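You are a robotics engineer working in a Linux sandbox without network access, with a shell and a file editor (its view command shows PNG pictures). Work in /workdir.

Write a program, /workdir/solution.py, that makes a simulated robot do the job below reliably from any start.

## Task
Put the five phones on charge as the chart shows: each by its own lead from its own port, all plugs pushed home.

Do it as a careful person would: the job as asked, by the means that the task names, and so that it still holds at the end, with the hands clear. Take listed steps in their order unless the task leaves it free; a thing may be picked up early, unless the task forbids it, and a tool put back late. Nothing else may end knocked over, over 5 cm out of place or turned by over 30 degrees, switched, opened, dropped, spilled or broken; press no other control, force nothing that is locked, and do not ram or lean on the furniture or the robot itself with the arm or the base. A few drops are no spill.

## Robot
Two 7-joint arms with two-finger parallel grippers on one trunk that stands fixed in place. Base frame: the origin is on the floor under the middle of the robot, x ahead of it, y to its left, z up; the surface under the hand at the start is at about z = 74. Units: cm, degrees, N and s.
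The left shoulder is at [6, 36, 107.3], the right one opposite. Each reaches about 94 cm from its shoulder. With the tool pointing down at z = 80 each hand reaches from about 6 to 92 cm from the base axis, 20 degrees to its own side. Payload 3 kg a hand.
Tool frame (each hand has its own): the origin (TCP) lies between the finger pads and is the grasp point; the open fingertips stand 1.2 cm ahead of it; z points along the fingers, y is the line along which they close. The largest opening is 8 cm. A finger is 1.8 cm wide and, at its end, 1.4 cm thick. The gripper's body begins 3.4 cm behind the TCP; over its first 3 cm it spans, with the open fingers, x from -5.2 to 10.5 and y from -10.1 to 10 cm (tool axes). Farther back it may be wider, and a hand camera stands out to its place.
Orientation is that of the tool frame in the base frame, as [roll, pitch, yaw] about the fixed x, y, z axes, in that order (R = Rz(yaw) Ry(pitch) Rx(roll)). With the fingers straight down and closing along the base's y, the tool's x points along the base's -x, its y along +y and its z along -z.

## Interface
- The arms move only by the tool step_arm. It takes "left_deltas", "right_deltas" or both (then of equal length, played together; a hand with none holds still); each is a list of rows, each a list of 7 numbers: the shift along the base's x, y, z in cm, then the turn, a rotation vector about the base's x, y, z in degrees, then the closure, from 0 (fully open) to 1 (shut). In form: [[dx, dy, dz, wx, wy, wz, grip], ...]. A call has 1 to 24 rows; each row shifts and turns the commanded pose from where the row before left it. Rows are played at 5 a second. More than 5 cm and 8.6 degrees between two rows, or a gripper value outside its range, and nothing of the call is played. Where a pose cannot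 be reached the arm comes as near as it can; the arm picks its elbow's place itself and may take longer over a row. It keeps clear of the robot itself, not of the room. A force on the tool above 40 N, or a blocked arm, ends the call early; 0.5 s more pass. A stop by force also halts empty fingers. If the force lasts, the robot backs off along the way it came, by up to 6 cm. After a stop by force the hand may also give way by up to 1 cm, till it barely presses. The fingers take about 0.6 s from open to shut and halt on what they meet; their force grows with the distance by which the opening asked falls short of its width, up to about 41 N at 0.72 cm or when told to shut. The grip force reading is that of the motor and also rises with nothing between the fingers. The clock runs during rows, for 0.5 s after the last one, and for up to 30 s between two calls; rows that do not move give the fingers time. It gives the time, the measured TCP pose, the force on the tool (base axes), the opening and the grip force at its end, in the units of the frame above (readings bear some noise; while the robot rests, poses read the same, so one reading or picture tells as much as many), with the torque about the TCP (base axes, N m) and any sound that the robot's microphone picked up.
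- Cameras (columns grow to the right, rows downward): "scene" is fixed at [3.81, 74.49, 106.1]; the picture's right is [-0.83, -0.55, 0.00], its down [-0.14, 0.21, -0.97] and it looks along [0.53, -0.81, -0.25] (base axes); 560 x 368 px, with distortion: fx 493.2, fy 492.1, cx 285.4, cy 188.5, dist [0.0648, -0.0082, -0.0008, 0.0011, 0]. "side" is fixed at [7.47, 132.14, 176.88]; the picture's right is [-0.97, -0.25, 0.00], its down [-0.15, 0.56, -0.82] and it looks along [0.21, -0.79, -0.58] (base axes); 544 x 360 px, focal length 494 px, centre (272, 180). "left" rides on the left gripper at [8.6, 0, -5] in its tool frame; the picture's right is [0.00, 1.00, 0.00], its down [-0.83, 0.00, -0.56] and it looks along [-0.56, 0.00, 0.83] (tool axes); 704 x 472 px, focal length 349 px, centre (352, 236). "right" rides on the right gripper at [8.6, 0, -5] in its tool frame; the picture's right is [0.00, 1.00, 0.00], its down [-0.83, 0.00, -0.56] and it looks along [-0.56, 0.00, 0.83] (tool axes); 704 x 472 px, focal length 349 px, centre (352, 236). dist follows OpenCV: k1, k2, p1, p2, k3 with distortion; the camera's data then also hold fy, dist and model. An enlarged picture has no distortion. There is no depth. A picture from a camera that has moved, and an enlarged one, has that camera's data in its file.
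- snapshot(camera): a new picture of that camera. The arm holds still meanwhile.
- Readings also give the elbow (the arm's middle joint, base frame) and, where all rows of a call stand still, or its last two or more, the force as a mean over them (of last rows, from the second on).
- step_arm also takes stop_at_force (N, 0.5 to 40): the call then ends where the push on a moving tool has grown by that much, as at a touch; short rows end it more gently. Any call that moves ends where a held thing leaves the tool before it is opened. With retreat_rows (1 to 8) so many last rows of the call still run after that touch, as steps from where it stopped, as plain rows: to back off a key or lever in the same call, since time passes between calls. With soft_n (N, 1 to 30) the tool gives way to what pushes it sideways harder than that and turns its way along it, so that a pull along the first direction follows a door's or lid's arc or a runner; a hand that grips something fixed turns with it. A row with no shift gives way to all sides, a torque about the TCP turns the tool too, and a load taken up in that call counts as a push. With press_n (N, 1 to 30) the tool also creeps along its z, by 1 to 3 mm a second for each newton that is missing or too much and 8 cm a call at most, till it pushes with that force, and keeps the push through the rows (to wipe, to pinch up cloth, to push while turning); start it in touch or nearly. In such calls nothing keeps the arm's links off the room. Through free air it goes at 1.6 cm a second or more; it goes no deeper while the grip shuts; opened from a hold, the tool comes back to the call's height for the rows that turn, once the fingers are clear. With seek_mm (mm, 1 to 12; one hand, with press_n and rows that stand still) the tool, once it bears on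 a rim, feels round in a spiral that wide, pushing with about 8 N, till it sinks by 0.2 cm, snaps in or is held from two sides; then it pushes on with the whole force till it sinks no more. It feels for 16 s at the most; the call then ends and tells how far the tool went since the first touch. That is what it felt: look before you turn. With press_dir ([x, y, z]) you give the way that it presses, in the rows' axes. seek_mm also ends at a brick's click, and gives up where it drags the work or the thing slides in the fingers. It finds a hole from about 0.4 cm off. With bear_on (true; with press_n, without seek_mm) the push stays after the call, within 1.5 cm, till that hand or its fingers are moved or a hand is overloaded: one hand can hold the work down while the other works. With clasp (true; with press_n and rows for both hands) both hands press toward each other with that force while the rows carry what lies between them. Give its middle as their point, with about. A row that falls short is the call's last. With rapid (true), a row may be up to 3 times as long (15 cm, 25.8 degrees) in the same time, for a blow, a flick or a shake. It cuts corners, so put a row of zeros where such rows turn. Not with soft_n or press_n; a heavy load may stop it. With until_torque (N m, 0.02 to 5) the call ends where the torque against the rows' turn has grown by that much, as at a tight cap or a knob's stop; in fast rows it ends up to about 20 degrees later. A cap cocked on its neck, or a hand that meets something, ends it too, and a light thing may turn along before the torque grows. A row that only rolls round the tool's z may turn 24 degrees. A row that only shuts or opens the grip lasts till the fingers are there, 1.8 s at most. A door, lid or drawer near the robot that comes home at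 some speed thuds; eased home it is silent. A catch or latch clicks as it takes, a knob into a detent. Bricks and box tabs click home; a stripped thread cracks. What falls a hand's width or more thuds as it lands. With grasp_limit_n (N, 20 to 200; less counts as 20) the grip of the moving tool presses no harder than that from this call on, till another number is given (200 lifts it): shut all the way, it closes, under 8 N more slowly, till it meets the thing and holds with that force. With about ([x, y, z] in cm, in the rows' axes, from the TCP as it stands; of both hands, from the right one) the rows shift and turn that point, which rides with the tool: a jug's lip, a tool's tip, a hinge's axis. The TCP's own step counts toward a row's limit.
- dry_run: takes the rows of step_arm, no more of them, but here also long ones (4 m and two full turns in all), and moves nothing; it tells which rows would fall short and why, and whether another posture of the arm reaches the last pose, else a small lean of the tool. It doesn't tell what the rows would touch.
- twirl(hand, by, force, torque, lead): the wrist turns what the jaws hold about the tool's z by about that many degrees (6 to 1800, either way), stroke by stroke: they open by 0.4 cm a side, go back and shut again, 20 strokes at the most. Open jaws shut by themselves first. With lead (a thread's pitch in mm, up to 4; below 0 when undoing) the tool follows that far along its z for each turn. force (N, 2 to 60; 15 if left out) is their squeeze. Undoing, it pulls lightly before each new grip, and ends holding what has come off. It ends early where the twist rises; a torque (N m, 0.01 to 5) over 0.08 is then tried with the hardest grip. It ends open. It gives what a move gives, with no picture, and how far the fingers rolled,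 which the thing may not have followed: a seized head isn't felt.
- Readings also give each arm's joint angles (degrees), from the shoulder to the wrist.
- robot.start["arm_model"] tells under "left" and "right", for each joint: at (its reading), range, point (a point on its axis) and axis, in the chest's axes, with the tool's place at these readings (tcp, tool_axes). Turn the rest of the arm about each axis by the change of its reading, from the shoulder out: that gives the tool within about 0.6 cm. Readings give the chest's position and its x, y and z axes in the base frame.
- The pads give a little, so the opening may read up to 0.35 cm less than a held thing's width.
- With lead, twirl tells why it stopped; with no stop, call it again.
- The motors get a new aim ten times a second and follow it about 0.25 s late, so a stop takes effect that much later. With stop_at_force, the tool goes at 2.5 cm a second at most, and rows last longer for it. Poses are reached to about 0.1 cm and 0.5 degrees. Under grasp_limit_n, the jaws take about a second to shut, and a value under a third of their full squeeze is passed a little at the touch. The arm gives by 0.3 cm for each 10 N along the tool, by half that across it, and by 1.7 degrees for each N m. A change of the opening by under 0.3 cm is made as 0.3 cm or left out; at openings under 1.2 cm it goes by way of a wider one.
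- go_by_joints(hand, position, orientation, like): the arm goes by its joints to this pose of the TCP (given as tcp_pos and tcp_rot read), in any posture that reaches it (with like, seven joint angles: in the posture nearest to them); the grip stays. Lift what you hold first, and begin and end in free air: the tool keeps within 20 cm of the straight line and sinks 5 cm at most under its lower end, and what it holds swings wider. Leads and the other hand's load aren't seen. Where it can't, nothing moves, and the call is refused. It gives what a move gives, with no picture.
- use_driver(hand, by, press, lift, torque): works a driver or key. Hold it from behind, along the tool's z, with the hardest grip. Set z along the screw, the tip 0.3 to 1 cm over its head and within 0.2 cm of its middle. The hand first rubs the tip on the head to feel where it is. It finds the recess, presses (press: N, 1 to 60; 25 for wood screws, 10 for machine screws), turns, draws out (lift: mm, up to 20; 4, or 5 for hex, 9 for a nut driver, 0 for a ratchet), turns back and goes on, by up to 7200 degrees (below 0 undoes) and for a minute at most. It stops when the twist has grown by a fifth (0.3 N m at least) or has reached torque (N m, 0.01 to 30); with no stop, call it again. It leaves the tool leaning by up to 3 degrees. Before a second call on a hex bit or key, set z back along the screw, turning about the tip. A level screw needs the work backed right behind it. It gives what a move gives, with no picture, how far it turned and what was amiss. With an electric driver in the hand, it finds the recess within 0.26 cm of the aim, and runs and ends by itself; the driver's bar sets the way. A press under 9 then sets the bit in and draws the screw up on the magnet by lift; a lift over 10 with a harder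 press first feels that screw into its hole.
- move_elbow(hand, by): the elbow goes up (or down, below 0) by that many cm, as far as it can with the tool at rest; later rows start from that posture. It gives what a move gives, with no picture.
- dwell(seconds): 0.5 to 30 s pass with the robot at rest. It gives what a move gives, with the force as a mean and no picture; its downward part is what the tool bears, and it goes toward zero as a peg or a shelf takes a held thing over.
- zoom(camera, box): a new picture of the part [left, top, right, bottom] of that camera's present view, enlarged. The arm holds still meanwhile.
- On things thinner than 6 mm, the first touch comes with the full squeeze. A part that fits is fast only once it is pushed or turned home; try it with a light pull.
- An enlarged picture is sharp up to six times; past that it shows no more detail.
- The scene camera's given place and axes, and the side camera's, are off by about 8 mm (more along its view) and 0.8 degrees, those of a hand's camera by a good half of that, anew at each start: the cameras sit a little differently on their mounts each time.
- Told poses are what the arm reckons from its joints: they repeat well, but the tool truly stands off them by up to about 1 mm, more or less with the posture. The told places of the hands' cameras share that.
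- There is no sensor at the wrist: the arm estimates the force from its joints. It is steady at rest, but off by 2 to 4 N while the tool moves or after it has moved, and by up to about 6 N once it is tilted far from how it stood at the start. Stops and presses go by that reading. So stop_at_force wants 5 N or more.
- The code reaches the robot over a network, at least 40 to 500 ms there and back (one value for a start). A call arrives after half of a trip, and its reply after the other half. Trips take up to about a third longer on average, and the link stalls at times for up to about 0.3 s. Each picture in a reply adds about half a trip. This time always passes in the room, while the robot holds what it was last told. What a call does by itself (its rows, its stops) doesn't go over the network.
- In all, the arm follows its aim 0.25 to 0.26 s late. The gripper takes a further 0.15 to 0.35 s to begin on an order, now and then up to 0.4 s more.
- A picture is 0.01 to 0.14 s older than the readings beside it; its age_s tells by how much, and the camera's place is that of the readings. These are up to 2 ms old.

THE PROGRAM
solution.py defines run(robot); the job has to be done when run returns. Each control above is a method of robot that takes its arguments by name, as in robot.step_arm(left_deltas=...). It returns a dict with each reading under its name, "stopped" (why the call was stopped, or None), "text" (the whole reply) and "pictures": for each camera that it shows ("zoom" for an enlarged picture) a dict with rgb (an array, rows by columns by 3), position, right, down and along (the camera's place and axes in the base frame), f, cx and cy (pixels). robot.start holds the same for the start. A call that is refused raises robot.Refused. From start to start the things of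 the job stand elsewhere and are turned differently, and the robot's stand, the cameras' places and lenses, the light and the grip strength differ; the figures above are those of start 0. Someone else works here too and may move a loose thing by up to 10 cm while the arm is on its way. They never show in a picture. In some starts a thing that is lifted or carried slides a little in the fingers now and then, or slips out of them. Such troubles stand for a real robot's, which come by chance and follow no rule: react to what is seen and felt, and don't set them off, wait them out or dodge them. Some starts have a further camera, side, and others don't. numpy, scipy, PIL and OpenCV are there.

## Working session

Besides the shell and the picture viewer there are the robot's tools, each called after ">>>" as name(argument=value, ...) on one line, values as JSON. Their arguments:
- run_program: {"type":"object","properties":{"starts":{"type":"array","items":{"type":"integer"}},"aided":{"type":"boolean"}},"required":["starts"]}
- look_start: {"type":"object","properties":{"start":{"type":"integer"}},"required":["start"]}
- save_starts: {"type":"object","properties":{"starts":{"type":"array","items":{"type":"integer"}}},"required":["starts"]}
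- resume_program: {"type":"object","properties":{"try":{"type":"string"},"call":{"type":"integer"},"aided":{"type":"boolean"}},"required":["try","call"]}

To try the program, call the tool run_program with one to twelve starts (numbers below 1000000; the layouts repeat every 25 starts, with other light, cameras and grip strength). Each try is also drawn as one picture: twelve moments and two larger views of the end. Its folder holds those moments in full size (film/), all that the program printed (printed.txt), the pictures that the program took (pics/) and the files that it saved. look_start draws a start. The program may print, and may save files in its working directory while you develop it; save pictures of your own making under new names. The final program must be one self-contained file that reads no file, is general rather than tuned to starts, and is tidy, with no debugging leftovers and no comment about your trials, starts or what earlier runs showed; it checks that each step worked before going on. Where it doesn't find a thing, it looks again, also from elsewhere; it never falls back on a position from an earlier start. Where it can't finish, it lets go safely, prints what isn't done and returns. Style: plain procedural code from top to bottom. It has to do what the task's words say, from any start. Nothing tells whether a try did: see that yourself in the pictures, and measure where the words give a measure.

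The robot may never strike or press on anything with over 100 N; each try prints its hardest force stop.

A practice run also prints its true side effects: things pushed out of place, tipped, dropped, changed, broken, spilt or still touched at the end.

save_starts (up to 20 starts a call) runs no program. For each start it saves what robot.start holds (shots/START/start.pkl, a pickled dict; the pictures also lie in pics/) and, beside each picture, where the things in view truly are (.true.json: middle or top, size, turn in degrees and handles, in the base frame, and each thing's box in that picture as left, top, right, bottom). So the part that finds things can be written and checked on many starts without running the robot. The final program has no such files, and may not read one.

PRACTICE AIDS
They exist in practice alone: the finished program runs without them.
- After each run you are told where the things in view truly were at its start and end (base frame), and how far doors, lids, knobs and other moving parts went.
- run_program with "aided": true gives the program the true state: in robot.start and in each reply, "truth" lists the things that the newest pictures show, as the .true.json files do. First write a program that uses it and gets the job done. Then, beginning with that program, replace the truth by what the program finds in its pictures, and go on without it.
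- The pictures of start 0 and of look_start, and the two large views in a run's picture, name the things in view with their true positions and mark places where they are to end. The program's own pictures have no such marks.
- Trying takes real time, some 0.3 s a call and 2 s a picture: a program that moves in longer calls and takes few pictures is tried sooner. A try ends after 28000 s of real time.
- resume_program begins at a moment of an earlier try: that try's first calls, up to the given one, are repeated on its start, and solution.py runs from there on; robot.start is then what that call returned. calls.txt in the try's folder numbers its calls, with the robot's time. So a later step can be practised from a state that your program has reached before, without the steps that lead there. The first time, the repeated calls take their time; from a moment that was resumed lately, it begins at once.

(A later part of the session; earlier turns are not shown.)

```bash
cd /workdir && cat src/d_leads.py src/d_plug_in_hand.py src/e_survey.py
```

```text
# ---------------------------------------------------------------- leads on the table

def fixture_boxes(job):
    """The phones, their racks and the charger, as (lowest corner, highest corner)."""
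    boxes = []
    for x, y, _ in job.phones.values():
        boxes.append(([x, y - 3.5, SOCKET_Z - 0.7], [x + 15, y + 3.5, PHONE_TOP]))
        boxes.append(([x + 1.4, y - 4.6, TABLE], [x + 15, y + 4.6, PHONE_TOP]))
    low, high = job.ports.min(0), job.ports.max(0)
    boxes.append(([low[0], low[1] - 2.6, TABLE], [high[0] + 12, high[1] + 2.6, CHARGER_TOP]))
    boxes.append(([low[0] + 1, low[1] - 6, TABLE], [high[0] + 12, high[1] + 6, TABLE + 0.6]))
    return np.array(boxes)


def seated_box(job, end, tail):
    """The room that a plug takes up in its socket, with so many cm behind its body."""
    size = PLUGS[end[1]]
    half = np.array([0.0, size["width"], size["height"]]) / 2
    return np.array([job.sockets[end] - half - [BODY + tail, 0, 0], job.sockets[end] + half])


def hidden_by(pic, boxes):
    """Mask of the pixels that show the hand's own fingers or one of the boxes."""
    hidden = np.zeros(pic["rgb"].shape[:2], np.uint8)
    fingertip = project(pic, pic["pose"][:3] + hand_turn(*pic["pose"][3:]).apply([0.95, 0, TIP]))
    hidden[max(int(fingertip[1] - 0.05 * pic["f"]), 0):] = 1
    for low, high in boxes:
        corners = np.array(np.meshgrid(*zip(low - 0.25, high + 0.25))).reshape(3, -1).T
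        corners = np.clip(project(pic, corners), -1e4, 1e4).astype(np.int32)
        cv2.fillConvexPoly(hidden, cv2.convexHull(corners), 1)
    return hidden


def lead_shares(tone):
    shares = {lead: hue_share(tone, wanted) for lead, wanted in LEAD_TONES.items() if lead != "white"}
    tint = np.hypot(tone[..., 1] - LEAD_TONES["white"][1], tone[..., 2] - LEAD_TONES["white"][2])
    shares["white"] = np.nan_to_num(ramp(tone[..., 0], 0.04, 0.24) * ramp(tint, 0.24, 0.16))
    return shares


def table_edge(pic, front):
    """x of the table's near edge, from a picture taken above it."""
    xs = front + np.arange(-36.0, -15.0, 0.1)
    strip = sample(pic["rgb"], project(pic, grid_points(xs, pic["position"][1] + np.arange(-16.0, 16.0, 0.2), TABLE)))
    tone = median_filter(np.median(np.nan_to_num(tones(strip, pic["table"])), axis=1), (31, 1)) * [0.4, 1, 1]
    jump = np.linalg.norm(tone[6:] - tone[:-6], axis=1)
    steps = np.nonzero(jump > max(0.1, 0.4 * jump.max()))[0]
    return float(xs[steps.max()] + 0.1 if len(steps) else xs[0])


def top_view(job, pics, low, high, step, height=0.6):
    """Map of a part of the table: for each lead, how much of its colour each cell shows."""
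    xs, ys = np.arange(low[0], high[0], step), np.arange(low[1], high[1], step)
    points = grid_points(xs, ys, TABLE + height)
    boxes = list(fixture_boxes(job)) + [seated_box(job, end, 0.3) for end in job.seated]
    tone = np.full(points.shape, np.nan, np.float32)
    nearest = np.full(points.shape[:2], np.inf)
    for pic in pics:
        pixels = project(pic, points)
        seen = (sample(hidden_by(pic, boxes), pixels) < 0.01) & (points[..., 0] > job.edge + 0.3)
        if seen.sum() < 100:
            continue
        rgb = sample(cv2.GaussianBlur(pic["rgb"].astype(np.float32), (0, 0), pic["f"] / 700), pixels)
        closest = distance_transform_edt(~seen, return_distances=False, return_indices=True)
        coarse = cv2.resize(rgb[tuple(closest)], None, fx=step / 0.3, fy=step / 0.3, interpolation=cv2.INTER_AREA)
        table = cv2.medianBlur(np.pad(coarse, ((11, 11), (11, 11), (0, 0)), "reflect").astype(np.uint8), 23)
        table = cv2.resize(cv2.blur(table.astype(np.float32), (3, 3))[11:-11, 11:-11], seen.shape[::-1])
        aside = np.where(seen, np.abs(points[..., 1] - pic["position"][1]), np.inf)
        tone[aside < nearest] = tones(rgb, table + 0.5)[aside < nearest]
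        nearest = np.minimum(nearest, aside)
    return SimpleNamespace(points=points, step=step, shares=lead_shares(tone), seen=np.isfinite(nearest))


def read_map(view, layer, points):
    cells = (np.asarray(points)[..., :2] - view.points[0, 0, :2]) / view.step
    return np.nan_to_num(sample(layer, cells[..., ::-1]))


def laid_out(place, yaw, along, across):
    """Grid of points about place, with rows along the heading yaw and columns across it."""
    return place + np.asarray(along)[:, None, None] * heading(yaw) + np.asarray(across)[:, None] * heading(yaw + 90)


def plug_template(width, step):
    """Weights for a plug seen from above: its body and tail count for it, a cable past its nose against."""
    fine = step / 4
    along, across = np.meshgrid(np.arange(-3.2, 3.2, fine) + fine / 2, np.arange(-1.0, 1.0, fine) + fine / 2,
                                indexing="ij")
    half = np.select([along > 2.2, along > BODY / 2, along > -BODY / 2, along > -2.1], [0.22, 0, width / 2, 0.28], 0.15)
    weights = ((np.abs(across) < half) * np.where(along > 2.2, -1, 1)).astype(np.float32)
    return cv2.resize(weights, None, fx=0.25, fy=0.25, interpolation=cv2.INTER_AREA) * step ** 2


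def fit_plug(view, lead, near):
    """The plug outline that best matches the lead's colour about a point."""
    own = view.shares[lead]
    covered = np.max([share for name, share in view.shares.items() if name != lead], axis=0)
    value = np.where(view.seen, 2 * own - 1 + 0.8 * (1 - own) * ramp(covered, 0.4, 0.8), 0.0)
    along, across = np.arange(-4.4, 4.4, view.step), np.arange(-1.8, 1.8, view.step)
    best = SimpleNamespace(score=-np.inf, yaw=0.0)
    for turns, widths in ((np.arange(0, 360, 10), (0.85, 1.3, 1.6)), (np.arange(-8, 9), np.arange(0.8, 1.81, 0.1))):
        templates = [plug_template(width, view.step) for width in widths]
        for yaw in best.yaw + turns:
            points = laid_out(near, yaw, along, across)
            patch = read_map(view, value, points)
            for width, template in zip(widths, templates):
                _, score, _, (j, i) = cv2.minMaxLoc(cv2.matchTemplate(patch, template, cv2.TM_CCORR))
                if score > best.score:
                    place = (points[i, j] + points[i + template.shape[0] - 1, j + template.shape[1] - 1]) / 2
                    best = SimpleNamespace(lead=lead, score=score, place=place, yaw=wrap(yaw), width=width)
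    return best


def find_plugs(view):
    """The loose plugs in a map, the clearest first."""
    plugs = []
    for lead, share in view.shares.items():
        thick = cv2.GaussianBlur(share.astype(np.float32), (0, 0), 0.45 / view.step)
        own = []
        for _ in range(5):
            peak = view.points[np.unravel_index(thick.argmax(), thick.shape)]
            if thick.max() < 0.48:
                break
            plug = fit_plug(view, lead, peak)
            thick[np.linalg.norm(view.points - peak, axis=2) < 2.0] = 0
            if plug.score > PLUG_SCORE and all(np.linalg.norm(plug.place - other.place) > 2.0 for other in own):
                own.append(plug)
        plugs += own
    return sorted(plugs, key=lambda plug: -plug.score)


# ---------------------------------------------------------------- a plug in the fingers

def ring(x, width, height, corner, count):
    """Points evenly round a rounded rectangle across a plug's axis, and the outline's direction at each."""
    angle = np.radians(np.arange(0.5, 361.0))
    outline = np.stack([np.sign(wave) * (side / 2 - corner) + corner * wave
                        for wave, side in ((np.cos(angle), width), (np.sin(angle), height))])
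    length = np.r_[0, np.cumsum(np.linalg.norm(np.diff(outline), axis=0))]
    marks = np.linspace(0, length[-1], count, endpoint=False)
    points, further = (np.stack([np.full(count, x)] + [np.interp(marks + on, length, part) for part in outline], 1)
                       for on in (0, 0.01))
    return points, (further - points) / 0.01


def plug_edges(kind, roll):
    """The edges of a plug that show from behind and above, as (weight, points, directions) about its middle."""
    width, height, rear = PLUGS[kind]["width"], PLUGS[kind]["height"], -BODY / 2
    parts = ((1.5, ring(rear + BEVEL, width, height, CORNER, 48), (-0.3, 2)),
             (1.0, ring(rear + BEVEL, width, height, CORNER, 48), (-2, -0.3)),
             (1.0, ring(rear, width - 2 * BEVEL, height - 2 * BEVEL, CORNER - BEVEL, 48), (-2, 0.1)),
             (1.5, ring(-rear - BEVEL, width, height, CORNER, 48), (-2, -0.5)),
             (0.7, ring(rear - SLEEVE, 2 * SLEEVE_RADIUS, 2 * SLEEVE_RADIUS, SLEEVE_RADIUS, 20), (-2, 0.1)))
    edges = []
    for weight, outline, (least, most) in parts:
        points, directions = (turned(roll=roll).apply(part) for part in outline)
        shown = (least < directions[:, 1]) & (directions[:, 1] < most)
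        shown &= (directions[:, 1] < 0.1) | (np.abs(points[:, 1]) > 0.4)
        edges.append((weight, points[shown], directions[shown]))
    return edges


def edge_strength(pic, tensor, points, directions, middles):
    """How strong the picture's edges are along the given ones, for each of the plug's supposed middles."""
    along = project(pic, middles.mean(0) + points + 0.01 * directions) - project(pic, middles.mean(0) + points)
    u, v = (along / np.linalg.norm(along, axis=1)[:, None]).T
    seen = np.nan_to_num(sample(tensor, project(pic, middles[:, None] + points)))
    return np.maximum(seen[..., 0] * v * v - 2 * seen[..., 1] * u * v + seen[..., 2] * u * u, 0) ** 0.25


def fit_held_plug(first, pic, kind, guess=(GRIP_BACK, 0, -0.75), rolls=range(-45, 46, 15)):
    """Pose of a held plug relative to the hand, from the edges that two of its pictures have in common. Its distance
    from the camera shows only weakly, so places as far off as guess are preferred."""
    back, place = turned(*pic["pose"][3:]).inv(), pic["pose"][:3]
    pic = dict(pic, position=back.apply(pic["position"] - place), **{axis: back.apply(pic[axis]) for axis in AXES})
    (down, right), (down_too, right_too) = (
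        np.gradient(cv2.GaussianBlur(np.log(one["rgb"] + np.float32(12)), (0, 0), 1.0), axis=(0, 1))
        for one in (first, pic))
    sharp = np.stack([right * right_too, (right * down_too + down * right_too) / 2, down * down_too], -1).sum(2)
    across = np.maximum((cv2.blur(down, (41, 1)) * cv2.blur(down_too, (41, 1))).sum(2), 0) ** 0.25
    best = pose_at(guess)
    ray = (best[:3] - pic["position"]) / np.linalg.norm(best[:3] - pic["position"])
    axes = np.array([ray, np.cross(ray, heading(90)), heading(90)])
    stages = ((2.0, (0.3, 0.04, 0.07), (4, 22, 1), np.arange(-22, 23, 2), rolls),
              (0.8, (0.1, 0.02, 0.03), (4, 5, 3), np.arange(-3, 4), (-5, 0, 5)),
              (0.3, (0.04, 0.01, 0.01), (4, 3, 3), np.arange(-1, 1.1, 0.5), (0,)))
    for blur, steps, counts, pitches, turns in stages:
        tensor, most = cv2.GaussianBlur(sharp, (0, 0), blur), -np.inf
        shifts = np.meshgrid(*(step * np.arange(-count, count + 1) for step, count in zip(steps, counts)))
        middles, pitches = best[:3] + np.reshape(shifts, (3, -1)).T @ axes, best[4] + pitches
        for roll in best[5] + np.array(turns):
            edges = plug_edges(kind, roll)
            back_line = np.outer(np.arange(-0.8, 0.95, 0.05), heading(0)) + UP * PLUGS[kind]["height"] / 2
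            for pitch in pitches:
                turn = turned(0, pitch)
                score = sum(weight * edge_strength(pic, tensor, turn.apply(points), turn.apply(ways), middles).mean(1)
                            for weight, points, ways in edges)
                score -= np.nan_to_num(sample(across, project(pic, middles[:, None] + turn.apply(back_line)))).max(1)
                score *= 1 - 0.4 * ((middles - guess) @ ray) ** 2
                if score.max() > most:
                    most, best = score.max(), pose_at(middles[score.argmax()], 0, pitch, roll)
    return best


# ---------------------------------------------------------------- getting to know the bench

def overview_poses(job):
    """Poses from which the two hand cameras see the table in front of the phones between them."""
    return {hand: camera_over([job.front - 15, job.middle + 22 * SIDE[hand], TABLE + 36], -25.0) for hand in HANDS}


def park(job, hand):
    """Takes a hand up and aside, so that the other one has the whole table."""
    swing(job, hand, pose_at([50.0, SIDE[hand] * max(32.0, SIDE[hand] * job.middle + 30), TABLE + 52]))


def look_from(job, poses):
    """Takes the hands to their poses, the lower one first; gives their pictures from there."""
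    for hand in sorted(poses, key=lambda hand: hand_pose(job, hand)[2]):
        swing(job, hand, poses[hand])
    return [picture(job, hand) for hand in poses]


def note_phones(job, found):
    job.phones.update(found)
    places = np.array(list(job.phones.values()))
    job.front = float(np.median(places[:, 0]))
    job.middle = float(places[:, 1].min() + places[:, 1].max()) / 2


def first_look(job):
    """Finds the phones roughly, from wherever the bench stands; True if all were seen."""
    for x, y, pitch in ((50, 0, 0), (50, 0, -14), (54, 8, 0), (54, -8, 0), (50, 8, -14), (50, -8, -14)):
        poses = {hand: pose_at([x, y + 21 * SIDE[hand] - 2, TABLE + 31], 0, pitch) for hand in HANDS}
        pics = look_from(job, poses)
        for hand, pic in zip(HANDS, pics):
            job.table[hand] = pic["table"] = table_colour(pic, 44, 50)
        found = find_phones(pics)
        if found:
            note_phones(job, found)
        if len(job.phones) == len(PHONE_TONES):
            return True
    return False


def calibrate_cameras(job):
    for shift in (0, -3, 2):
        for hand in [hand for hand in HANDS if not job.mount[hand].any()]:
            swing(job, hand, camera_over([job.front - 20 + shift, job.middle + (22 + shift) * SIDE[hand], TABLE + 28]))
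            error = mount_error(*pad_pictures(job, hand))
            if error is not None:
                job.mount[hand] = error


def sight(pic, place, kind, search):
    """A socket's place made exact from a picture of its face; None if its hole isn't clear."""
    for _ in range(2):
        point, clarity = sight_socket(pic, place, kind, search)
        place = at_height(pic, point, SOCKET_Z)
    return place if clarity > 1.4 else None


def survey_phones(job):
    """Finds the phones' sockets from above and then from the front; True if all were seen."""
    pics = look_from(job, overview_poses(job))
    for hand, pic in zip(HANDS, pics):
        job.table[hand] = pic["table"] = table_colour(pic, job.front - 24, job.front - 6)
    job.edge = max(table_edge(pic, job.front) for pic in pics)
    job.resting = find_phones(pics)
    note_phones(job, job.resting)
    wanted = set(job.phones)
    for back, aside in ((5, 0), (7, 3), (7, -3)):
        groups = {hand: [name for name in wanted if (job.phones[name][1] - job.middle) * SIDE[hand] > 0]
                  for hand in HANDS}
        poses = {hand: pose_at([job.front - back, np.mean([job.phones[name][1] for name in names]) + aside,
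                                TABLE + 11], 0, 20) for hand, names in groups.items() if names}
        for hand, pic in zip(poses, look_from(job, poses)):
            for name in groups[hand]:
                place = sight(pic, job.phones[name], "oval", 0.7)
                if place is not None:
                    note_phones(job, {name: place})
                    wanted.remove(name)
        if not wanted:
            break
    return not wanted


def survey_charger(job):
    """Finds the ports in the widest gap between the phones, and reads the chart behind them."""
    ys = np.sort([place[1] for place in job.phones.values()])
    gap = np.argmax(np.diff(ys))
    middle = (ys[gap] + ys[gap + 1]) / 2
    hand, other = HANDS if middle > 0 else HANDS[::-1]
    move(job, other, raised(hand_pose(job, other), TABLE + 20))
    park(job, other)
    for back, aside in ((5, 0), (7, 2), (4, -2)):
        pic, = look_from(job, {hand: pose_at([job.front - back, middle + aside, TABLE + 12], 0, 20)})
        rough = find_ports(pic, job.front, middle)
        if rough is not None:
            exact = [sight(pic, place, "flat", 0.4) for place in rough]
            misses = [place - guess for place, guess in zip(exact, rough) if place is not None]
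            job.ports = rough + (np.median(misses, axis=0) if len(misses) > 2 else 0)
            break
    for back, z, pitch in ((10, 32, 33), (0, 36, 18), (6, 34, 30), (14, 33, 36), (8, 29, 38)):
        pic, = look_from(job, {hand: camera_over([job.front - back, middle, TABLE + z], pitch)})
        job.chart = read_chart(pic)
        if job.chart:
            break
    return job.ports is not None and job.chart is not None


def survey(job):
    """Finds every socket, and which end of which lead belongs in it; gives what wasn't found, if anything."""
    if not first_look(job):
        return "the five phones"
    calibrate_cameras(job)
    survey_phones(job)
    if not survey_charger(job):
        return "the charger's ports or the chart"
    for port, (lead, phone) in zip(job.ports, job.chart):
        job.sockets[lead, "flat"], job.sockets[lead, "oval"] = port, job.phones[phone]
    return None


def overview(job):
    """Checks the phones and the seated plugs; gives a map of the table before them, with the loose plugs on it."""
    pics = look_from(job, overview_poses(job))
    shifts = {name: place - job.resting[name] for name, place in find_phones(pics).items() if name in job.resting}
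    drawn_out = {name: -x for name, (x, y, _) in shifts.items() if -13 < x < -0.55 and abs(y) < 1.0}
    for end in job.snapped:
        shares = [share for share in (seated_share(job, pic, end) for pic in pics) if share is not None]
        if shares and max(shares) < 0.3:
            job.seated.discard(end)
        elif shares and max(shares) > 0.6:
            job.seated.add(end)
    view = top_view(job, pics, [job.edge, job.middle - 54], [job.front + 3, job.middle + 54], 0.1)
    view.plugs, view.drawn_out = find_plugs(view), drawn_out
    return view


def seated_share(job, pic, end):
    """How much of the lead's colour a picture shows where its plug's body belongs; None if that is out of view."""
    body = laid_out(job.sockets[end] + [-1.4, 0, 0.3], 0, np.linspace(-0.6, 0.6, 7), np.linspace(-0.3, 0.3, 5))
    table = laid_out(job.sockets[end] * [1, 1, 0] + [-3, 0, TABLE], 0, np.linspace(-3, 0, 15), np.linspace(-5, 5, 40))
    body, table = (sample(pic["rgb"], project(pic, points)).reshape(-1, 3) for points in (body, table))
    if np.isnan(table).any() or np.isnan(body).any():
        return None
    return np.mean(lead_shares(tones(body, np.median(table, axis=0)))[end[0]] > 0.4)
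```

```bash
cd /workdir && ls runs | tail -30; ls runs/042_start11921 | head -20; cat runs/042_start11921/printed.txt | tail -20
```

```text
040_start9223
040_start9324
040_start9418
040_start9511
040_start9607
040_start9716
041_start10002
041_start10103
041_start10204
041_start10305
041_start10406
041_start10507
041_start10608
041_start10709
041_start10810
041_start10911
041_start9800
041_start9901
042_start11012
042_start11113
042_start11214
042_start11315
042_start11416
042_start11517
042_start11618
042_start11719
042_start11820
042_start11921
042_start12022
042_start12123
calls.txt
film
film.png
pics
printed.txt
solution.py
  File "<frozen runpy>", line 203, in _run_module_as_main
  File "<frozen runpy>", line 88, in _run_code
  File "solution.py", line 1469, in run
    work(job)
    ~~~~^^^^^
  File "solution.py", line 1450, in work
    next_step(job, view)
    ~~~~~~~~~^^^^^^^^^^^
  File "solution.py", line 1422, in next_step
    take_turn(job, view, end, plugs[end], hands[0], seat)
    ~~~~~~~~~^^^^^^^^^^^^^^^^^^^^^^^^^^^^^^^^^^^^^^^^^^^^
  File "solution.py", line 1281, in take_turn
    if measured and end not in job.seated and plug_in(job, hand, end, *measured):
                                              ~~~~~~~^^^^^^^^^^^^^^^^^^^^^^^^^^^
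  File "solution.py", line 1244, in plug_in
    nose = PLUGS[end[1]]["nose"]
           ~~~~~^^^^^^^^
KeyError: None
```

```bash
cd /workdir && cat > e43.py <<'EOF'
from ed import sub, subfn
F='src/f_handle.py'; G='src/g_run.py'; A='src/a_head.py'
subfn(F,'plug_hold','''
def plug_hold(job, view, plug, hand):
    """Hand pose and opening with which to take a plug by its sides, or None if something is in the way. Where another
    lead lies beside the plug, the fingertips stay above it."""
    if foreign(view, plug.lead, laid_out(plug.place, plug.yaw, np.linspace(-1.1, 1.1, 23), [-0.15, 0, 0.15])) > 0.08:
        return None
    swept = laid_out(plug.place, plug.yaw, np.linspace(-1.2, 0.8, 11), np.linspace(-1, 1, 21) * (plug.width / 2 + 0.6))
    lowest = OVER_CABLES if foreign(view, plug.lead, swept) > 0.03 else TABLE
    others = [other for other in view.plugs if np.linalg.norm(other.place - plug.place) > 0.8]
    for yaw in (plug.yaw, wrap(plug.yaw + 180)):
        for spare, roll in ((1.0, 0), (0.6, 0), (0.6, 5), (0.6, -5)):
            pose, opening = pose_at(plug.place - GRIP_BACK * heading(plug.yaw), yaw, 0, roll), plug.width + spare
            low = TABLE + TIP + 0.1 + (opening / 2 + FINGER[0][1]) * np.sin(np.radians(abs(roll)))
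            pose[2] = max(low, lowest)
            if (within_reach(job, hand, pose) and clearance(job, pose, opening) > 0.2
                    and not touches_plugs(others, pose, opening)):
                return SimpleNamespace(pose=pose, opening=opening, forward=yaw == plug.yaw, spare=low + 0.45 - pose[2])
    return None
''')
sub(F,"raised(hold.pose, TABLE + TIP + CABLE + 0.04)","raised(hold.pose, OVER_CABLES)")
sub(F,"lower(job, hand, hold.pose) > 0.45:","lower(job, hand, hold.pose) > hold.spare:")
sub(A,"CARRY_Z = TABLE + 6.8\n","OVER_CABLES = TABLE + TIP + CABLE + 0.04\nCARRY_Z = TABLE + 6.8\n")
sub(A,"TRIES, PRESSES = 12, 2\n","TRIES, PRESSES, FAULTS = 16, 2, 5\n")
sub(A,"SIGHT_LINE = np.array([-0.8, 0.0, 1.0, 0.0, 0.0, 0.0])\n","SIGHT_LINE, USUAL_DROP = np.array([-0.8, 0.0, 1.0, 0.0, 0.0, 0.0]), -0.14\n")
subfn(F,'square_up','''
def square_up(job, hand, kind, roll):
    """Levels a plug that its cable has twisted or tipped: holds it lightly and rolls it against the table."""
    pose = hand_pose(job, hand)
    set_opening(job, hand, PLUGS[kind]["width"] + 0.6)
    move(job, hand, raised(pose, TABLE + TIP + 0.36))
    set_opening(job, hand, PLUGS[kind]["width"] - 0.18)
    aside = np.clip(0.03 * roll, -0.35, 0.35) * heading(pose[3] + 90)
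    move(job, hand, raised(pose + np.r_[aside, 0, 0, 0], TABLE + TIP - 0.25), pace=0.1, stop_at_force=18)
    shift(job, hand, 0.25 * UP, 0.5)
    set_opening(job, hand, 0.0)
''')
subfn(F,'measure_hold','''
def measure_hold(job, hand, most_roll=12):
    """Pose in the fingers of a plug gripped on the table, and the camera's error in it; None if it lies askew."""
    for may_level in (True, False):
        kind = held_kind(job, hand, 0.08)
        if kind is None:
            return None
        pic = picture(job, hand, HELD_BOX)
        lying = TABLE + PLUGS[kind]["height"] / 2 - pic["pose"][2]
        held = fit_held_plug(pic, pic, kind, (GRIP_BACK, 0, lying + 0.1))
        askew = abs(held[5]) > most_roll or held[4] < -12
        if not (askew and may_level and clearance(job, pic["pose"], PLUGS[kind]["width"] + 0.6) > 0.3):
            break
        square_up(job, hand, kind, held[5])
    drop = lying - held[2]
    error = np.median(job.drops[hand]) * SIGHT_LINE
    if abs(held[4]) < 2.1 and abs(drop - error[2]) < 0.18:
        job.drops[hand].append(drop)
        error = drop * SIGHT_LINE
    level = abs(held[4]) < 14 and abs(held[5]) < 22 and abs(held[1]) < 0.17 and abs(drop) < 0.7
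    return (held + error, error) if level else None
''')
sub(G,"drops={hand: [] for hand in HANDS}","drops={hand: [USUAL_DROP] for hand in HANDS}")
subfn(G,'work','''
def work(job):
    """Looks at the table and takes one step, again and again, till every plug is home or has been given up."""
    while True:
        view = overview(job)
        if view.drawn_out and job.pushed_back < TRIES:
            push_phone_back(job, *view.drawn_out.popitem())
        elif any(end not in job.seated and job.tries[end] < TRIES for end in job.sockets):
            next_step(job, view)
        else:
            look_at_seats(job)
            proud = [end for end in sorted(job.seated) if job.gaps[end] > SNUG and job.pressed[end] < PRESSES]
            if not proud:
                return
            for end in proud:
                press_home(job, end)
''')
subfn(G,'run','''
def run(robot):
    job = new_job(robot)
    missing = survey(job)
    if missing:
        print(f"Not done: no phone is on charge, because I could not find {missing}.")
        return
    for _ in range(FAULTS):
        try:
            work(job)
            break
        except Exception as fault:
            print(f"A step broke off ({fault!r}), so I let go and look again.")
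            for hand in HANDS:
                let_go(job, hand)
    for hand in HANDS:
        park(job, hand)
    for lead, kind in job.sockets:
        if (lead, kind) not in job.seated or job.gaps.get((lead, kind), np.inf) > PROUD:
            print(f"Not done: the {kind} plug of the {lead} lead is not home in its socket.")
''')
sub('dev.py','class Capped(Exception)','class Capped(BaseException)')
EOF
python3 e43.py && python3 build.py dev; ls -d runs/*/ | while read d; do [ -f $d/log.txt ] && echo $d; done | tail -40 | tr '\n' ' '
```

```text
1587 lines
runs/026_start3811/ runs/027_start1515/ runs/027_start3120/ runs/027_start3200/ runs/027_start3912/ runs/027_start4014/ runs/027_start4116/ runs/027_start4221/ runs/027_start4322/ runs/027_start4423/ runs/027_start4515/ runs/027_start4600/ runs/027_start4710/ runs/028_start5000/ runs/028_start5115/ runs/028_start5201/ runs/028_start5302/ runs/028_start5404/ runs/028_start5506/ runs/028_start5607/ runs/028_start5713/ runs/028_start5817/ runs/028_start5919/ runs/028_start6024/ runs/028_start6105/ runs/029_start5506/ runs/038_start8317/ runs/039_start7400/ runs/040_start8600/ runs/040_start8701/ runs/040_start8806/ runs/040_start8915/ runs/040_start9017/ runs/040_start9121/ runs/040_start9223/ runs/040_start9324/ runs/040_start9418/ runs/040_start9511/ runs/040_start9607/ runs/040_start9716/ 
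```

```bash
cd /workdir && grep -h -B1 "   held" runs/040_start8600/log.txt | head -12; ls runs/040_start8600 | head -5; for d in runs/02[5-8]*/ runs/04*/; do [ -f $d/log.txt ] && echo -n "$d $(grep -c 'fit.*\[(' $d/log.txt) $(ls $d | grep -c '^p.*pkl'); "; done; df -h /workdir | tail -1
```

```text
[64 96]    fit [ 0.27 -0.02 -0.93 -0.5   0.  ] [(([ 0.45, -0.  , -1.06]), 0)]
[64 96]    held (array([ 0.42, -0.02, -1.11, -0.5 ]), -0.18) 34.2
--
[88 132]    fit [ 0.21 -0.01 -0.69 -0.5   0.  ] [(([ 0.43, -0.03, -0.83]), 0)]
[88 132]    held (array([ 0.37, -0.01, -0.88, -0.5 ]), -0.19) 34.2
--
[128 201]    fit [ 0.17 -0.   -0.76  3.5   0.  ] [(([ 0.43, -0.02, -1.1 ]), 0)]
[128 201]    held (array([ 0.32, -0.  , -0.95,  3.5 ]), -0.19) 33.9
--
[151 246]    fit [ 0.   -0.02 -0.92 -0.5   0.  ] [(([ 0.06, -0.01, -0.99]), 1)]
[151 246]    held (array([ 0.1 , -0.02, -1.04, -0.5 ]), -0.13) 33.6
--
calls.txt
film
film.png
g485.pkl
g489.pkl
runs/025_start3120/ 2 61; runs/026_start1515/ 14 122; runs/026_start2810/ 20 76; runs/026_start2913/ 22 73; runs/026_start3018/ 20 76; runs/026_start3120/ 12 51; runs/026_start3200/ 1 26; runs/026_start3301/ 20 85; runs/026_start3402/ 20 76; runs/026_start3505/ 21 74; runs/026_start3608/ 21 80; runs/026_start3709/ 22 76; runs/026_start3811/ 21 79; runs/027_start1515/ 31 108; runs/027_start3120/ 23 79; runs/027_start3200/ 19 113; runs/027_start3912/ 36 124; runs/027_start4014/ 23 86; runs/027_start4116/ 23 89; runs/027_start4221/ 21 83; runs/027_start4322/ 34 102; runs/027_start4423/ 20 88; runs/027_start4515/ 36 152; runs/027_start4600/ 16 129; runs/027_start4710/ 29 100; runs/028_start5000/ 20 82; runs/028_start5115/ 20 85; runs/028_start5201/ 20 103; runs/028_start5302/ 20 79; runs/028_start5404/ 20 73; runs/028_start5506/ 20 70; runs/028_start5607/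 21 74; runs/028_start5713/ 20 70; runs/028_start5817/ 20 82; runs/028_start5919/ 20 77; runs/028_start6024/ 24 110; runs/028_start6105/ 21 81; runs/040_start8600/ 31 135; runs/040_start8701/ 20 92; runs/040_start8806/ 20 80; runs/040_start8915/ 20 92; runs/040_start9017/ 20 95; runs/040_start9121/ 20 89; runs/040_start9223/ 20 107; runs/040_start9324/ 20 104; runs/040_start9418/ 21 100; runs/040_start9511/ 21 96; runs/040_start9607/ 30 135; runs/040_start9716/ 22 106; /dev/vda        252G   17G   65G  21% /
```

```bash
cd /workdir && cat > hg.py <<'EOF'
import glob,pickle,sys,numpy as np
src=''.join(open(f).read() for f in sorted(glob.glob('/workdir/src/*.py')))
exec(src)
np.set_printoptions(precision=2,suppress=True,linewidth=200)
from multiprocessing import Pool
def one(f):
    p=pickle.load(open(f,'rb'))
    if p['pose'][2]>TABLE+2.2 or p['f']<600: return None
    pose=p['pose']
    ts=[(n,t) for n,t in p['truth'].items() if 'plug' in n and np.linalg.norm(np.array(t['centre'])-pose[:3])<2]
    if len(ts)!=1: return None
    n,t=ts[0]; kind='oval' if 'oval' in n else 'flat'
    true=turned(*pose[3:]).inv().apply(np.array(t['centre'])-pose[:3])+[0.1*(kind=='oval'),0,0]
    lying=TABLE+PLUGS[kind]['height']/2-pose[2]
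    a=fit_held_plug(p,p,kind); b=fit_held_plug(p,p,kind,(GRIP_BACK,0,lying+0.1))
    return (f,kind,pose[2]-TABLE-TIP,lying,true,a,b,t['tilt'])
fs=sorted(glob.glob('runs/040_*/p*.pkl')+glob.glob('runs/028_*/p*.pkl'))
with Pool(2) as P: R=[r for r in P.map(one,fs,20) if r]
pickle.dump(R,open('hg.pkl','wb'))
for hi in (0,1):
    S=[r for r in R if (r[2]>0.3)==hi]
    da=np.array([r[5][2]-r[4][2] for r in S]); db=np.array([r[6][2]-r[4][2] for r in S])
    print(hi,len(S),'old',np.median(da),da.std(),'new',np.median(db),db.std())
EOF
time python3 hg.py
```

```text
0 205 old 0.13972875061440604 0.0764764525611567 new 0.13642938412655492 0.07622938362917697
1 56 old 0.16886019592081858 0.05845516132004221 new 0.14860656915676063 0.05295840406323741
real	4m38.192s
user	9m4.811s
sys	0m4.656s
```

```bash
cd /workdir && cat gx.py; cat gd.py
```

```text
import pickle,numpy as np,cv2,sys
from solution import *
D=pickle.load(open('gd.pkl','rb'))
def new_gap(pic, socket, kind):
    step, half = 0.01, PLUGS[kind]["width"] / 2
    along, across = np.arange(-4.4, 1.0, step), np.arange(-half - 1.3, half + 1.3, step)
    top = np.nan_to_num(sample(pic["rgb"], project(pic, laid_out(socket + 0.4 * UP, 0, along, across))))
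    top = cv2.GaussianBlur(np.log(top + 12), (0, 0), 1.5)
    body, beside = top[:, np.abs(across) < half + 0.4], top[:, np.abs(across) > half + 0.5].mean(1)
    edges = np.linalg.norm(np.gradient(beside, axis=0), axis=1)
    edges += 2 * np.interp(along + PLUGS[kind]["border"], along, edges)
    face = np.argmax(edges * (np.abs(along + 0.2) < 0.65))
    inside = face - int(0.8 * BODY / step)
    plug = np.median(top[inside:inside + 60, np.abs(across) < 0.4], axis=(0, 1))
    alike = np.linalg.norm(body - plug, axis=2) < np.linalg.norm(body - np.median(beside[:inside], axis=0), axis=2)
    behind, ahead = (np.cumprod(part, axis=0).sum(0) * step for part in (alike[inside::-1], alike[inside:]))
    own=behind>0.2
    if not own.any(): return [np.inf]*4
    return [np.percentile(behind[own], 42) - 0.2*BODY]+[0.8*BODY-np.percentile(ahead[own], q) for q in (10,15,25)]
R=np.array([new_gap(*d[1:4]) for d in D])
np.set_printoptions(precision=2,suppress=True,linewidth=200)
for r in R.T: print(np.percentile(r,[0,1,10,50,75,90]),(r>0.06).sum())
for i in np.argsort(-R[:,0])[:34]: print('%-22s'%D[i][0],D[i][3],R[i],D[i][4] and D[i][4][0])
print()
for i in np.argsort(R[:,2]-R[:,0])[:10]: print('%-22s'%D[i][0],D[i][3],R[i],D[i][4] and D[i][4][0])
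# dataset of seat pictures: (name,pic,socket,kind,true gap or None)
import glob,pickle,json,numpy as np,re
import solution as S
from t12 import load
D=[]
for f in sorted(glob.glob('runs/040_*/g*.pkl')+glob.glob('runs/03[6-9]_*/g*.pkl')):
    try: pic,s,kind,t=pickle.load(open(f,'rb'))
    except Exception: continue
    D.append((f[5:-4],dict((k,pic[k]) for k in('rgb','position','right','down','along','f','cx','cy')),s,kind,t))
for d in sorted(glob.glob('runs/04[12]_*')):
    if '11921' in d: continue
    z=sorted(glob.glob(d+'/pics/*_zoom.png'),key=lambda f:int(f.split('/')[-1].split('_')[0]))
    m=[S.mount_error(load(z[0]),load(z[1])),S.mount_error(load(z[2]),load(z[3]))]
    for f in z[4:]:
        p=load(f)
        if abs(p['pose'][2]-91.6)>0.5: continue
        side=1 if p['pose'][3]<0 else -1
        s=p['pose'][:3]-[0,-3.6*side,14.4]
        p=S.corrected(p,m[side<0]); 
        top=p['rgb'].mean(2); kind='oval' if (top<45).mean()>0.12 else 'flat'
        D.append((d[5:]+'/'+f.split('/')[-1][:-9],p,s,kind,None))
pickle.dump(D,open('gd.pkl','wb')); print(len(D))
```

>>> run_program(starts=[11921], aided=true)

```text
start 11921: the program ran to its end; ended at 591 s after 415 calls; force stops 0; side effects: none; picture: runs/043_start11921/film.png
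truly, at the start (base frame, cm): blue charging lead middle [61.9, 7.4, 74.3]; blue flat plug middle [57.6, -18.5, 74.5], turned 168.0 degrees; blue oval plug middle [65.4, 33.4, 74.4], turned -7.0 degrees; pink charging lead middle [69.5, -12.0, 74.2]; pink flat plug middle [68.5, 14.3, 74.4], turned 2.0 degrees; pink oval plug middle [70.5, -38.1, 74.4], turned -178.0 degrees; white charging lead middle [46.3, -3.5, 74.2]; white flat plug middle [45.2, -29.7, 74.4], turned 178.0 degrees; white oval plug middle [47.5, 22.7, 74.4], turned -3.0 degrees; orange charging lead middle [58.6, -7.0, 74.2]; orange flat plug middle [57.3, 19.2, 74.4], turned 4.0 degrees; orange oval plug middle [60.4, -33.2, 74.4], turned -177.0 degrees; green charging lead middle [52.2, -20.3, 74.3]; green flat plug middle [45.6, 5.1, 74.5], turned 16.0 degrees; green oval plug middle [58.2, -45.8, 74.4], turned -167.0 degrees; teal cased phone middle [78.8, 14.9, 77.2], turned -90.0 degrees
truly, at the end (base frame, cm): blue charging lead middle [58.3, 6.7, 75.2]; blue flat plug middle [70.3, 4.7, 77.2], turned -90.0 degrees; blue oval plug middle [70.2, 14.9, 77.2], turned -90.0 degrees; pink charging lead middle [58.0, -12.3, 75.2]; pink flat plug middle [70.3, 1.1, 77.2], turned -90.0 degrees; pink oval plug middle [70.2, -19.8, 77.2], turned -90.0 degrees; white charging lead middle [58.1, 9.5, 75.4]; white flat plug middle [70.3, -2.5, 77.2], turned -90.0 degrees; white oval plug middle [70.2, 23.3, 77.2], turned -90.0 degrees; orange charging lead middle [62.2, -16.4, 75.5]; orange flat plug middle [70.3, -6.1, 77.2], turned -90.0 degrees; orange oval plug middle [70.2, -36.6, 77.2], turned -91.0 degrees; green charging lead middle [60.3, -13.1, 75.8]; green flat plug middle [70.3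, -9.6, 77.2], turned -90.0 degrees; green oval plug middle [70.2, -28.4, 77.2], turned -90.0 degrees
seated 10 turns 14 t 590.6 real 591 pressed {('green', 'oval'): 1} gaps [-0.01 -0.02 -0.02 -0.08 -0.02 -0.03  0.    0.03  0.02  0.02]
```

```bash
cd /workdir && grep -v "   fit\|socket\|   aim\|   width\|   lower" runs/043_start11921/log.txt | cut -c1-230
```

```text
[24 25] survey None {'left': array([-0.07, -0.34,  0.28,  0.  ]), 'right': array([ 0.76,  0.4 ,  0.42, -0.  ])} [('blue', 'teal'), ('pink', 'yellow'), ('white', 'red'), ('orange', 'grey'), ('green', 'purple')]
[24 25]   front 71.47381296661166 -6.684681869559373 42.80000000000062
[24 25]    {'red': ((71.71), (23.38)), 'teal': ((71.77), (14.92)), 'yellow': ((71.47), (-19.86)), 'purple': ((71.47), (-28.29)), 'grey': ((71.44), (-36.75))} [71.47  4.73 71.47 -9.67]
[28 30] overview seated 0 b(-14,-12,-101,1.6) p(-3,21,90,1.8) w(-26,-23,-94,1.4) b(-6,41,84,1.4) g(-26,12,105,1.6) g(-13,-39,-76,1.4) o(-11,-27,-86,1.4) o(-14,26,92,1.6) w(-24,30,90,1.2) p(-1,-32,-90,1.2) | gF1.2
[28 30] DRAG pink flat [-2.72 21.05  0.6 ]
[28 30]    rough ('left', 'hook', array([-1.05, 17.36,  0.  ]), 3.7)
[32 37]    hold ('left', 'hook', array([-1.14, 17.07,  0.  ]), 4.0)
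[36 44]       touch stopped in row 11 (left hand): the force
[41 53] overview seated 0 b(-14,-12,-100,1.6) p(-6,21,90,1.8) w(-26,-23,-93,1.6) g(-26,12,105,1.6) b(-6,40,85,1.4) g(-13,-39,-76,1.4) o(-11,-27,-86,1.4) o(-14,26,92,1.6) w(-24,30,90,1.2) p(-1,-32,-90,1.2) | gF1.2
[41 53] DRAG pink oval [ -1.02 -31.65   0.6 ]
[41 53]    rough ('right', 'hook', array([ -0.74, -23.  ,   0.  ]), 8.7)
[45 61]    hold ('right', 'hook', array([ -0.81, -21.27,   0.  ]), 10.4)
[49 66]       touch stopped in row 4 (right hand): the force
[54 74] overview seated 0 b(-14,-12,-100,1.6) p(-6,21,90,1.8) w(-26,-23,-93,1.4) b(-6,41,84,1.4) g(-26,12,105,1.6) g(-13,-39,-78,1.4) o(-11,-27,-86,1.4) o(-14,26,92,1.6) w(-24,30,90,1.2) p(-1,-32,-90,1.2) | gF1.2
[54 74] DRAG pink oval [ -1.12 -31.55   0.6 ]
[54 74]    rough ('right', 'hook', array([ -0.81, -23.65,   0.  ]), 8.0)
[58 82]    hold ('right', 'hook', array([ -0.77, -23.18,   0.  ]), 8.4)
[67 99] overview seated 0 b(-14,-12,-100,1.6) p(-5,18,90,1.8) w(-26,-23,-93,1.6) g(-26,12,106,1.6) b(-6,41,84,1.4) p(-6,-34,-72,1.4) o(-14,26,92,1.6) g(-13,-39,-78,1.4) o(-11,-27,-88,1.4) w(-24,30,90,1.2) | gF1.2
[67 99] DRAG pink flat [-5.32 17.75  0.6 ]
[67 99]    rough ('left', 'hook', array([-3.66, 12.92,  0.  ]), 4.8)
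[71 106]    hold ('left', 'hook', array([-3.85, 13.74,  0.  ]), 4.0)
[81 122] overview seated 0 b(-14,-12,-100,1.6) w(-26,-23,-93,1.4) g(-26,12,106,1.6) b(-6,40,72,1.4) p(-6,-34,-79,1.4) g(-13,-39,-78,1.4) p(-12,18,83,1.6) o(-11,-27,-86,1.4) o(-14,26,86,1.6) w(-24,30,90,1.2) | gF1.2
[81 122] TURN ('green', 'flat') right try 1 True
[91 138]    held (array([ 0.39,  0.01, -1.14, -3.  ]), -0.14) 42.0
[98 152]    push 20 True [ 1.07  0.07 -0.01] 1.48
[105 160] overview seated 1 b(-14,-12,-102,1.6) w(-26,-23,-93,1.4) b(-6,40,74,1.4) p(-6,-34,-79,1.4) p(-12,18,81,1.6) g(-13,-40,-77,1.4) o(-11,-27,-86,1.4) o(-14,26,86,1.6) w(-24,30,90,1.2) | 
[105 160] TURN ('orange', 'flat') left try 1 True
[115 176]    held (array([ 0.36, -0.02, -1.13,  0.5 ]), -0.21) 42.1
[122 190]    push 20 True [ 1.16 -0.09 -0.02] 1.48
[129 197] overview seated 2 b(-14,-12,-90,1.6) p(-12,18,81,1.6) w(-26,-23,-93,1.4) b(-6,39,70,1.4) p(-7,-34,-81,1.4) g(-13,-40,-77,1.4) o(-11,-26,-99,1.4) w(-24,30,90,1.2) | 
[129 197] TURN ('pink', 'flat') left try 3 True
[139 211]    held (array([ 0.27, -0.01, -1.27,  0.  ]), -0.21) 41.9
[146 225]    push 20 True [ 1.11 -0.04  0.08] 1.48
[153 232] overview seated 3 b(-14,-12,-81,1.6) w(-26,-23,-93,1.6) p(-6,-36,-87,1.4) b(-6,39,68,1.4) g(-13,-40,-79,1.4) o(-11,-27,-99,1.4) w(-24,30,90,1.2) | 
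[153 232] TURN ('blue', 'flat') right try 1 True
[163 247]    held (array([ 0.12,  0.01, -1.05, -3.  ]), -0.14) 42.1
[170 261]    push 20 True [0.99 0.07 0.01] 1.48
[177 268] overview seated 4 w(-26,-23,-92,1.4) p(-6,-36,-86,1.4) b(-6,41,69,1.4) g(-17,-21,-77,1.4) o(-12,-24,-73,1.4) w(-24,30,90,1.2) | 
[177 268] TURN ('white', 'flat') right try 1 True
[187 283]    held (array([ 0.28,  0.02, -0.77,  0.  ]), -0.18) 42.4
[194 299]    push 20 True [1.09 0.1  0.02] 1.52
[201 307] overview seated 5 p(-6,-36,-86,1.4) b(-6,41,69,1.4) g(-17,-21,-78,1.4) o(-12,-24,-71,1.4) w(-23,34,66,1.0) | 
[201 307] TURN ('blue', 'oval') left try 1 True
[210 322]    held (array([ 0.19, -0.03, -0.97,  0.  ]), -0.23) 41.7
[217 336]    push 20 True [ 0.54 -0.08 -0.03] 1.16
[224 343] overview seated 6 p(-6,-36,-87,1.4) g(-17,-21,-78,1.4) o(-12,-24,-71,1.4) w(-23,34,66,1.0) | 
[224 343] TURN ('white', 'oval') left try 1 True
[234 357]    held (array([ 0.07, -0.03, -0.91, -0.5 ]), -0.23) 41.6
[241 370]    push 20 True [ 0.62 -0.04 -0.06] 1.16
[248 378] overview seated 7 p(-6,-36,-86,1.4) o(-12,-24,-73,1.4) g(-17,-21,-78,1.4) | 
[248 378] TURN ('pink', 'oval') right try 3 True
[257 394]    held (array([ 0.35,  0.01, -0.91,  1.5 ]), -0.18) 42.0
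[264 408]    push 20 True [1.01 0.1  0.05] 1.16
[271 416] overview seated 8 g(-17,-21,-78,1.4) o(-12,-23,-64,1.4) | 
[271 416] TURN ('orange', 'oval') right try 1 True
[281 429]    held (array([ 0.17,  0.02, -0.82,  0.  ]), -0.19) 42.1
[288 444]    push 20 True [0.97 0.04 0.01] 1.2
[295 452] overview seated 9 g(-17,-21,-72,1.4) | 
[295 452] TURN ('green', 'oval') right try 1 True
[305 465]    held (array([ 0.34,  0.01, -0.84, -0.5 ]), -0.28) 42.0
[312 477]    push 20 False [ 0.62  0.01 -0.09] 1.2
[313 480]    push 30 True [ 0.72 -0.01 -0.11] 1.2
[320 489] overview seated 10  | 
[324 497] GAP -0.020 [('orange oval plug', 70.2, -91.0, 90)]
[328 501] GAP 0.060 [('green oval plug', 69.9, -90.0, 90)]
[332 504] GAP -0.020 [('pink oval plug', 70.2, -90.0, 90)]
[336 506] GAP -0.030 [('green flat plug', 70.3, -90.0, 90)]
[340 509] GAP -0.020 [('orange flat plug', 70.3, -90.0, 90)]
[344 512] GAP -0.020 [('white flat plug', 70.3, -90.0, 90)]
[348 519] GAP 0.020 [('pink flat plug', 70.3, -90.0, 90)]
[352 522] GAP 0.010 [('blue flat plug', 70.3, -90.0, 90)]
[356 524] GAP 0.030 [('blue oval plug', 70.2, -90.0, 90)]
[360 528] GAP 0.015 [('white oval plug', 70.2, -90.0, 90)]
[360 528] PRESS ('green', 'oval')
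[366 542]    push 20 False [ 0.31 -0.02  0.08] 1.2
[373 550] overview seated 10  | 
[377 557] GAP -0.010 [('orange oval plug', 70.2, -91.0, 90)]
[381 561] GAP -0.020 [('green oval plug', 70.2, -90.0, 91)]
[385 565] GAP -0.020 [('pink oval plug', 70.2, -90.0, 90)]
[389 568] GAP -0.080 [('green flat plug', 70.3, -90.0, 90)]
[393 570] GAP -0.020 [('orange flat plug', 70.3, -90.0, 90)]
[397 573] GAP -0.030 [('white flat plug', 70.3, -90.0, 90)]
[401 579] GAP 0.000 [('pink flat plug', 70.3, -90.0, 90)]
[405 582] GAP 0.026 [('blue flat plug', 70.3, -90.0, 90)]
[409 585] GAP 0.020 [('blue oval plug', 70.2, -90.0, 90)]
[413 587] GAP 0.020 [('white oval plug', 70.2, -90.0, 90)]
```

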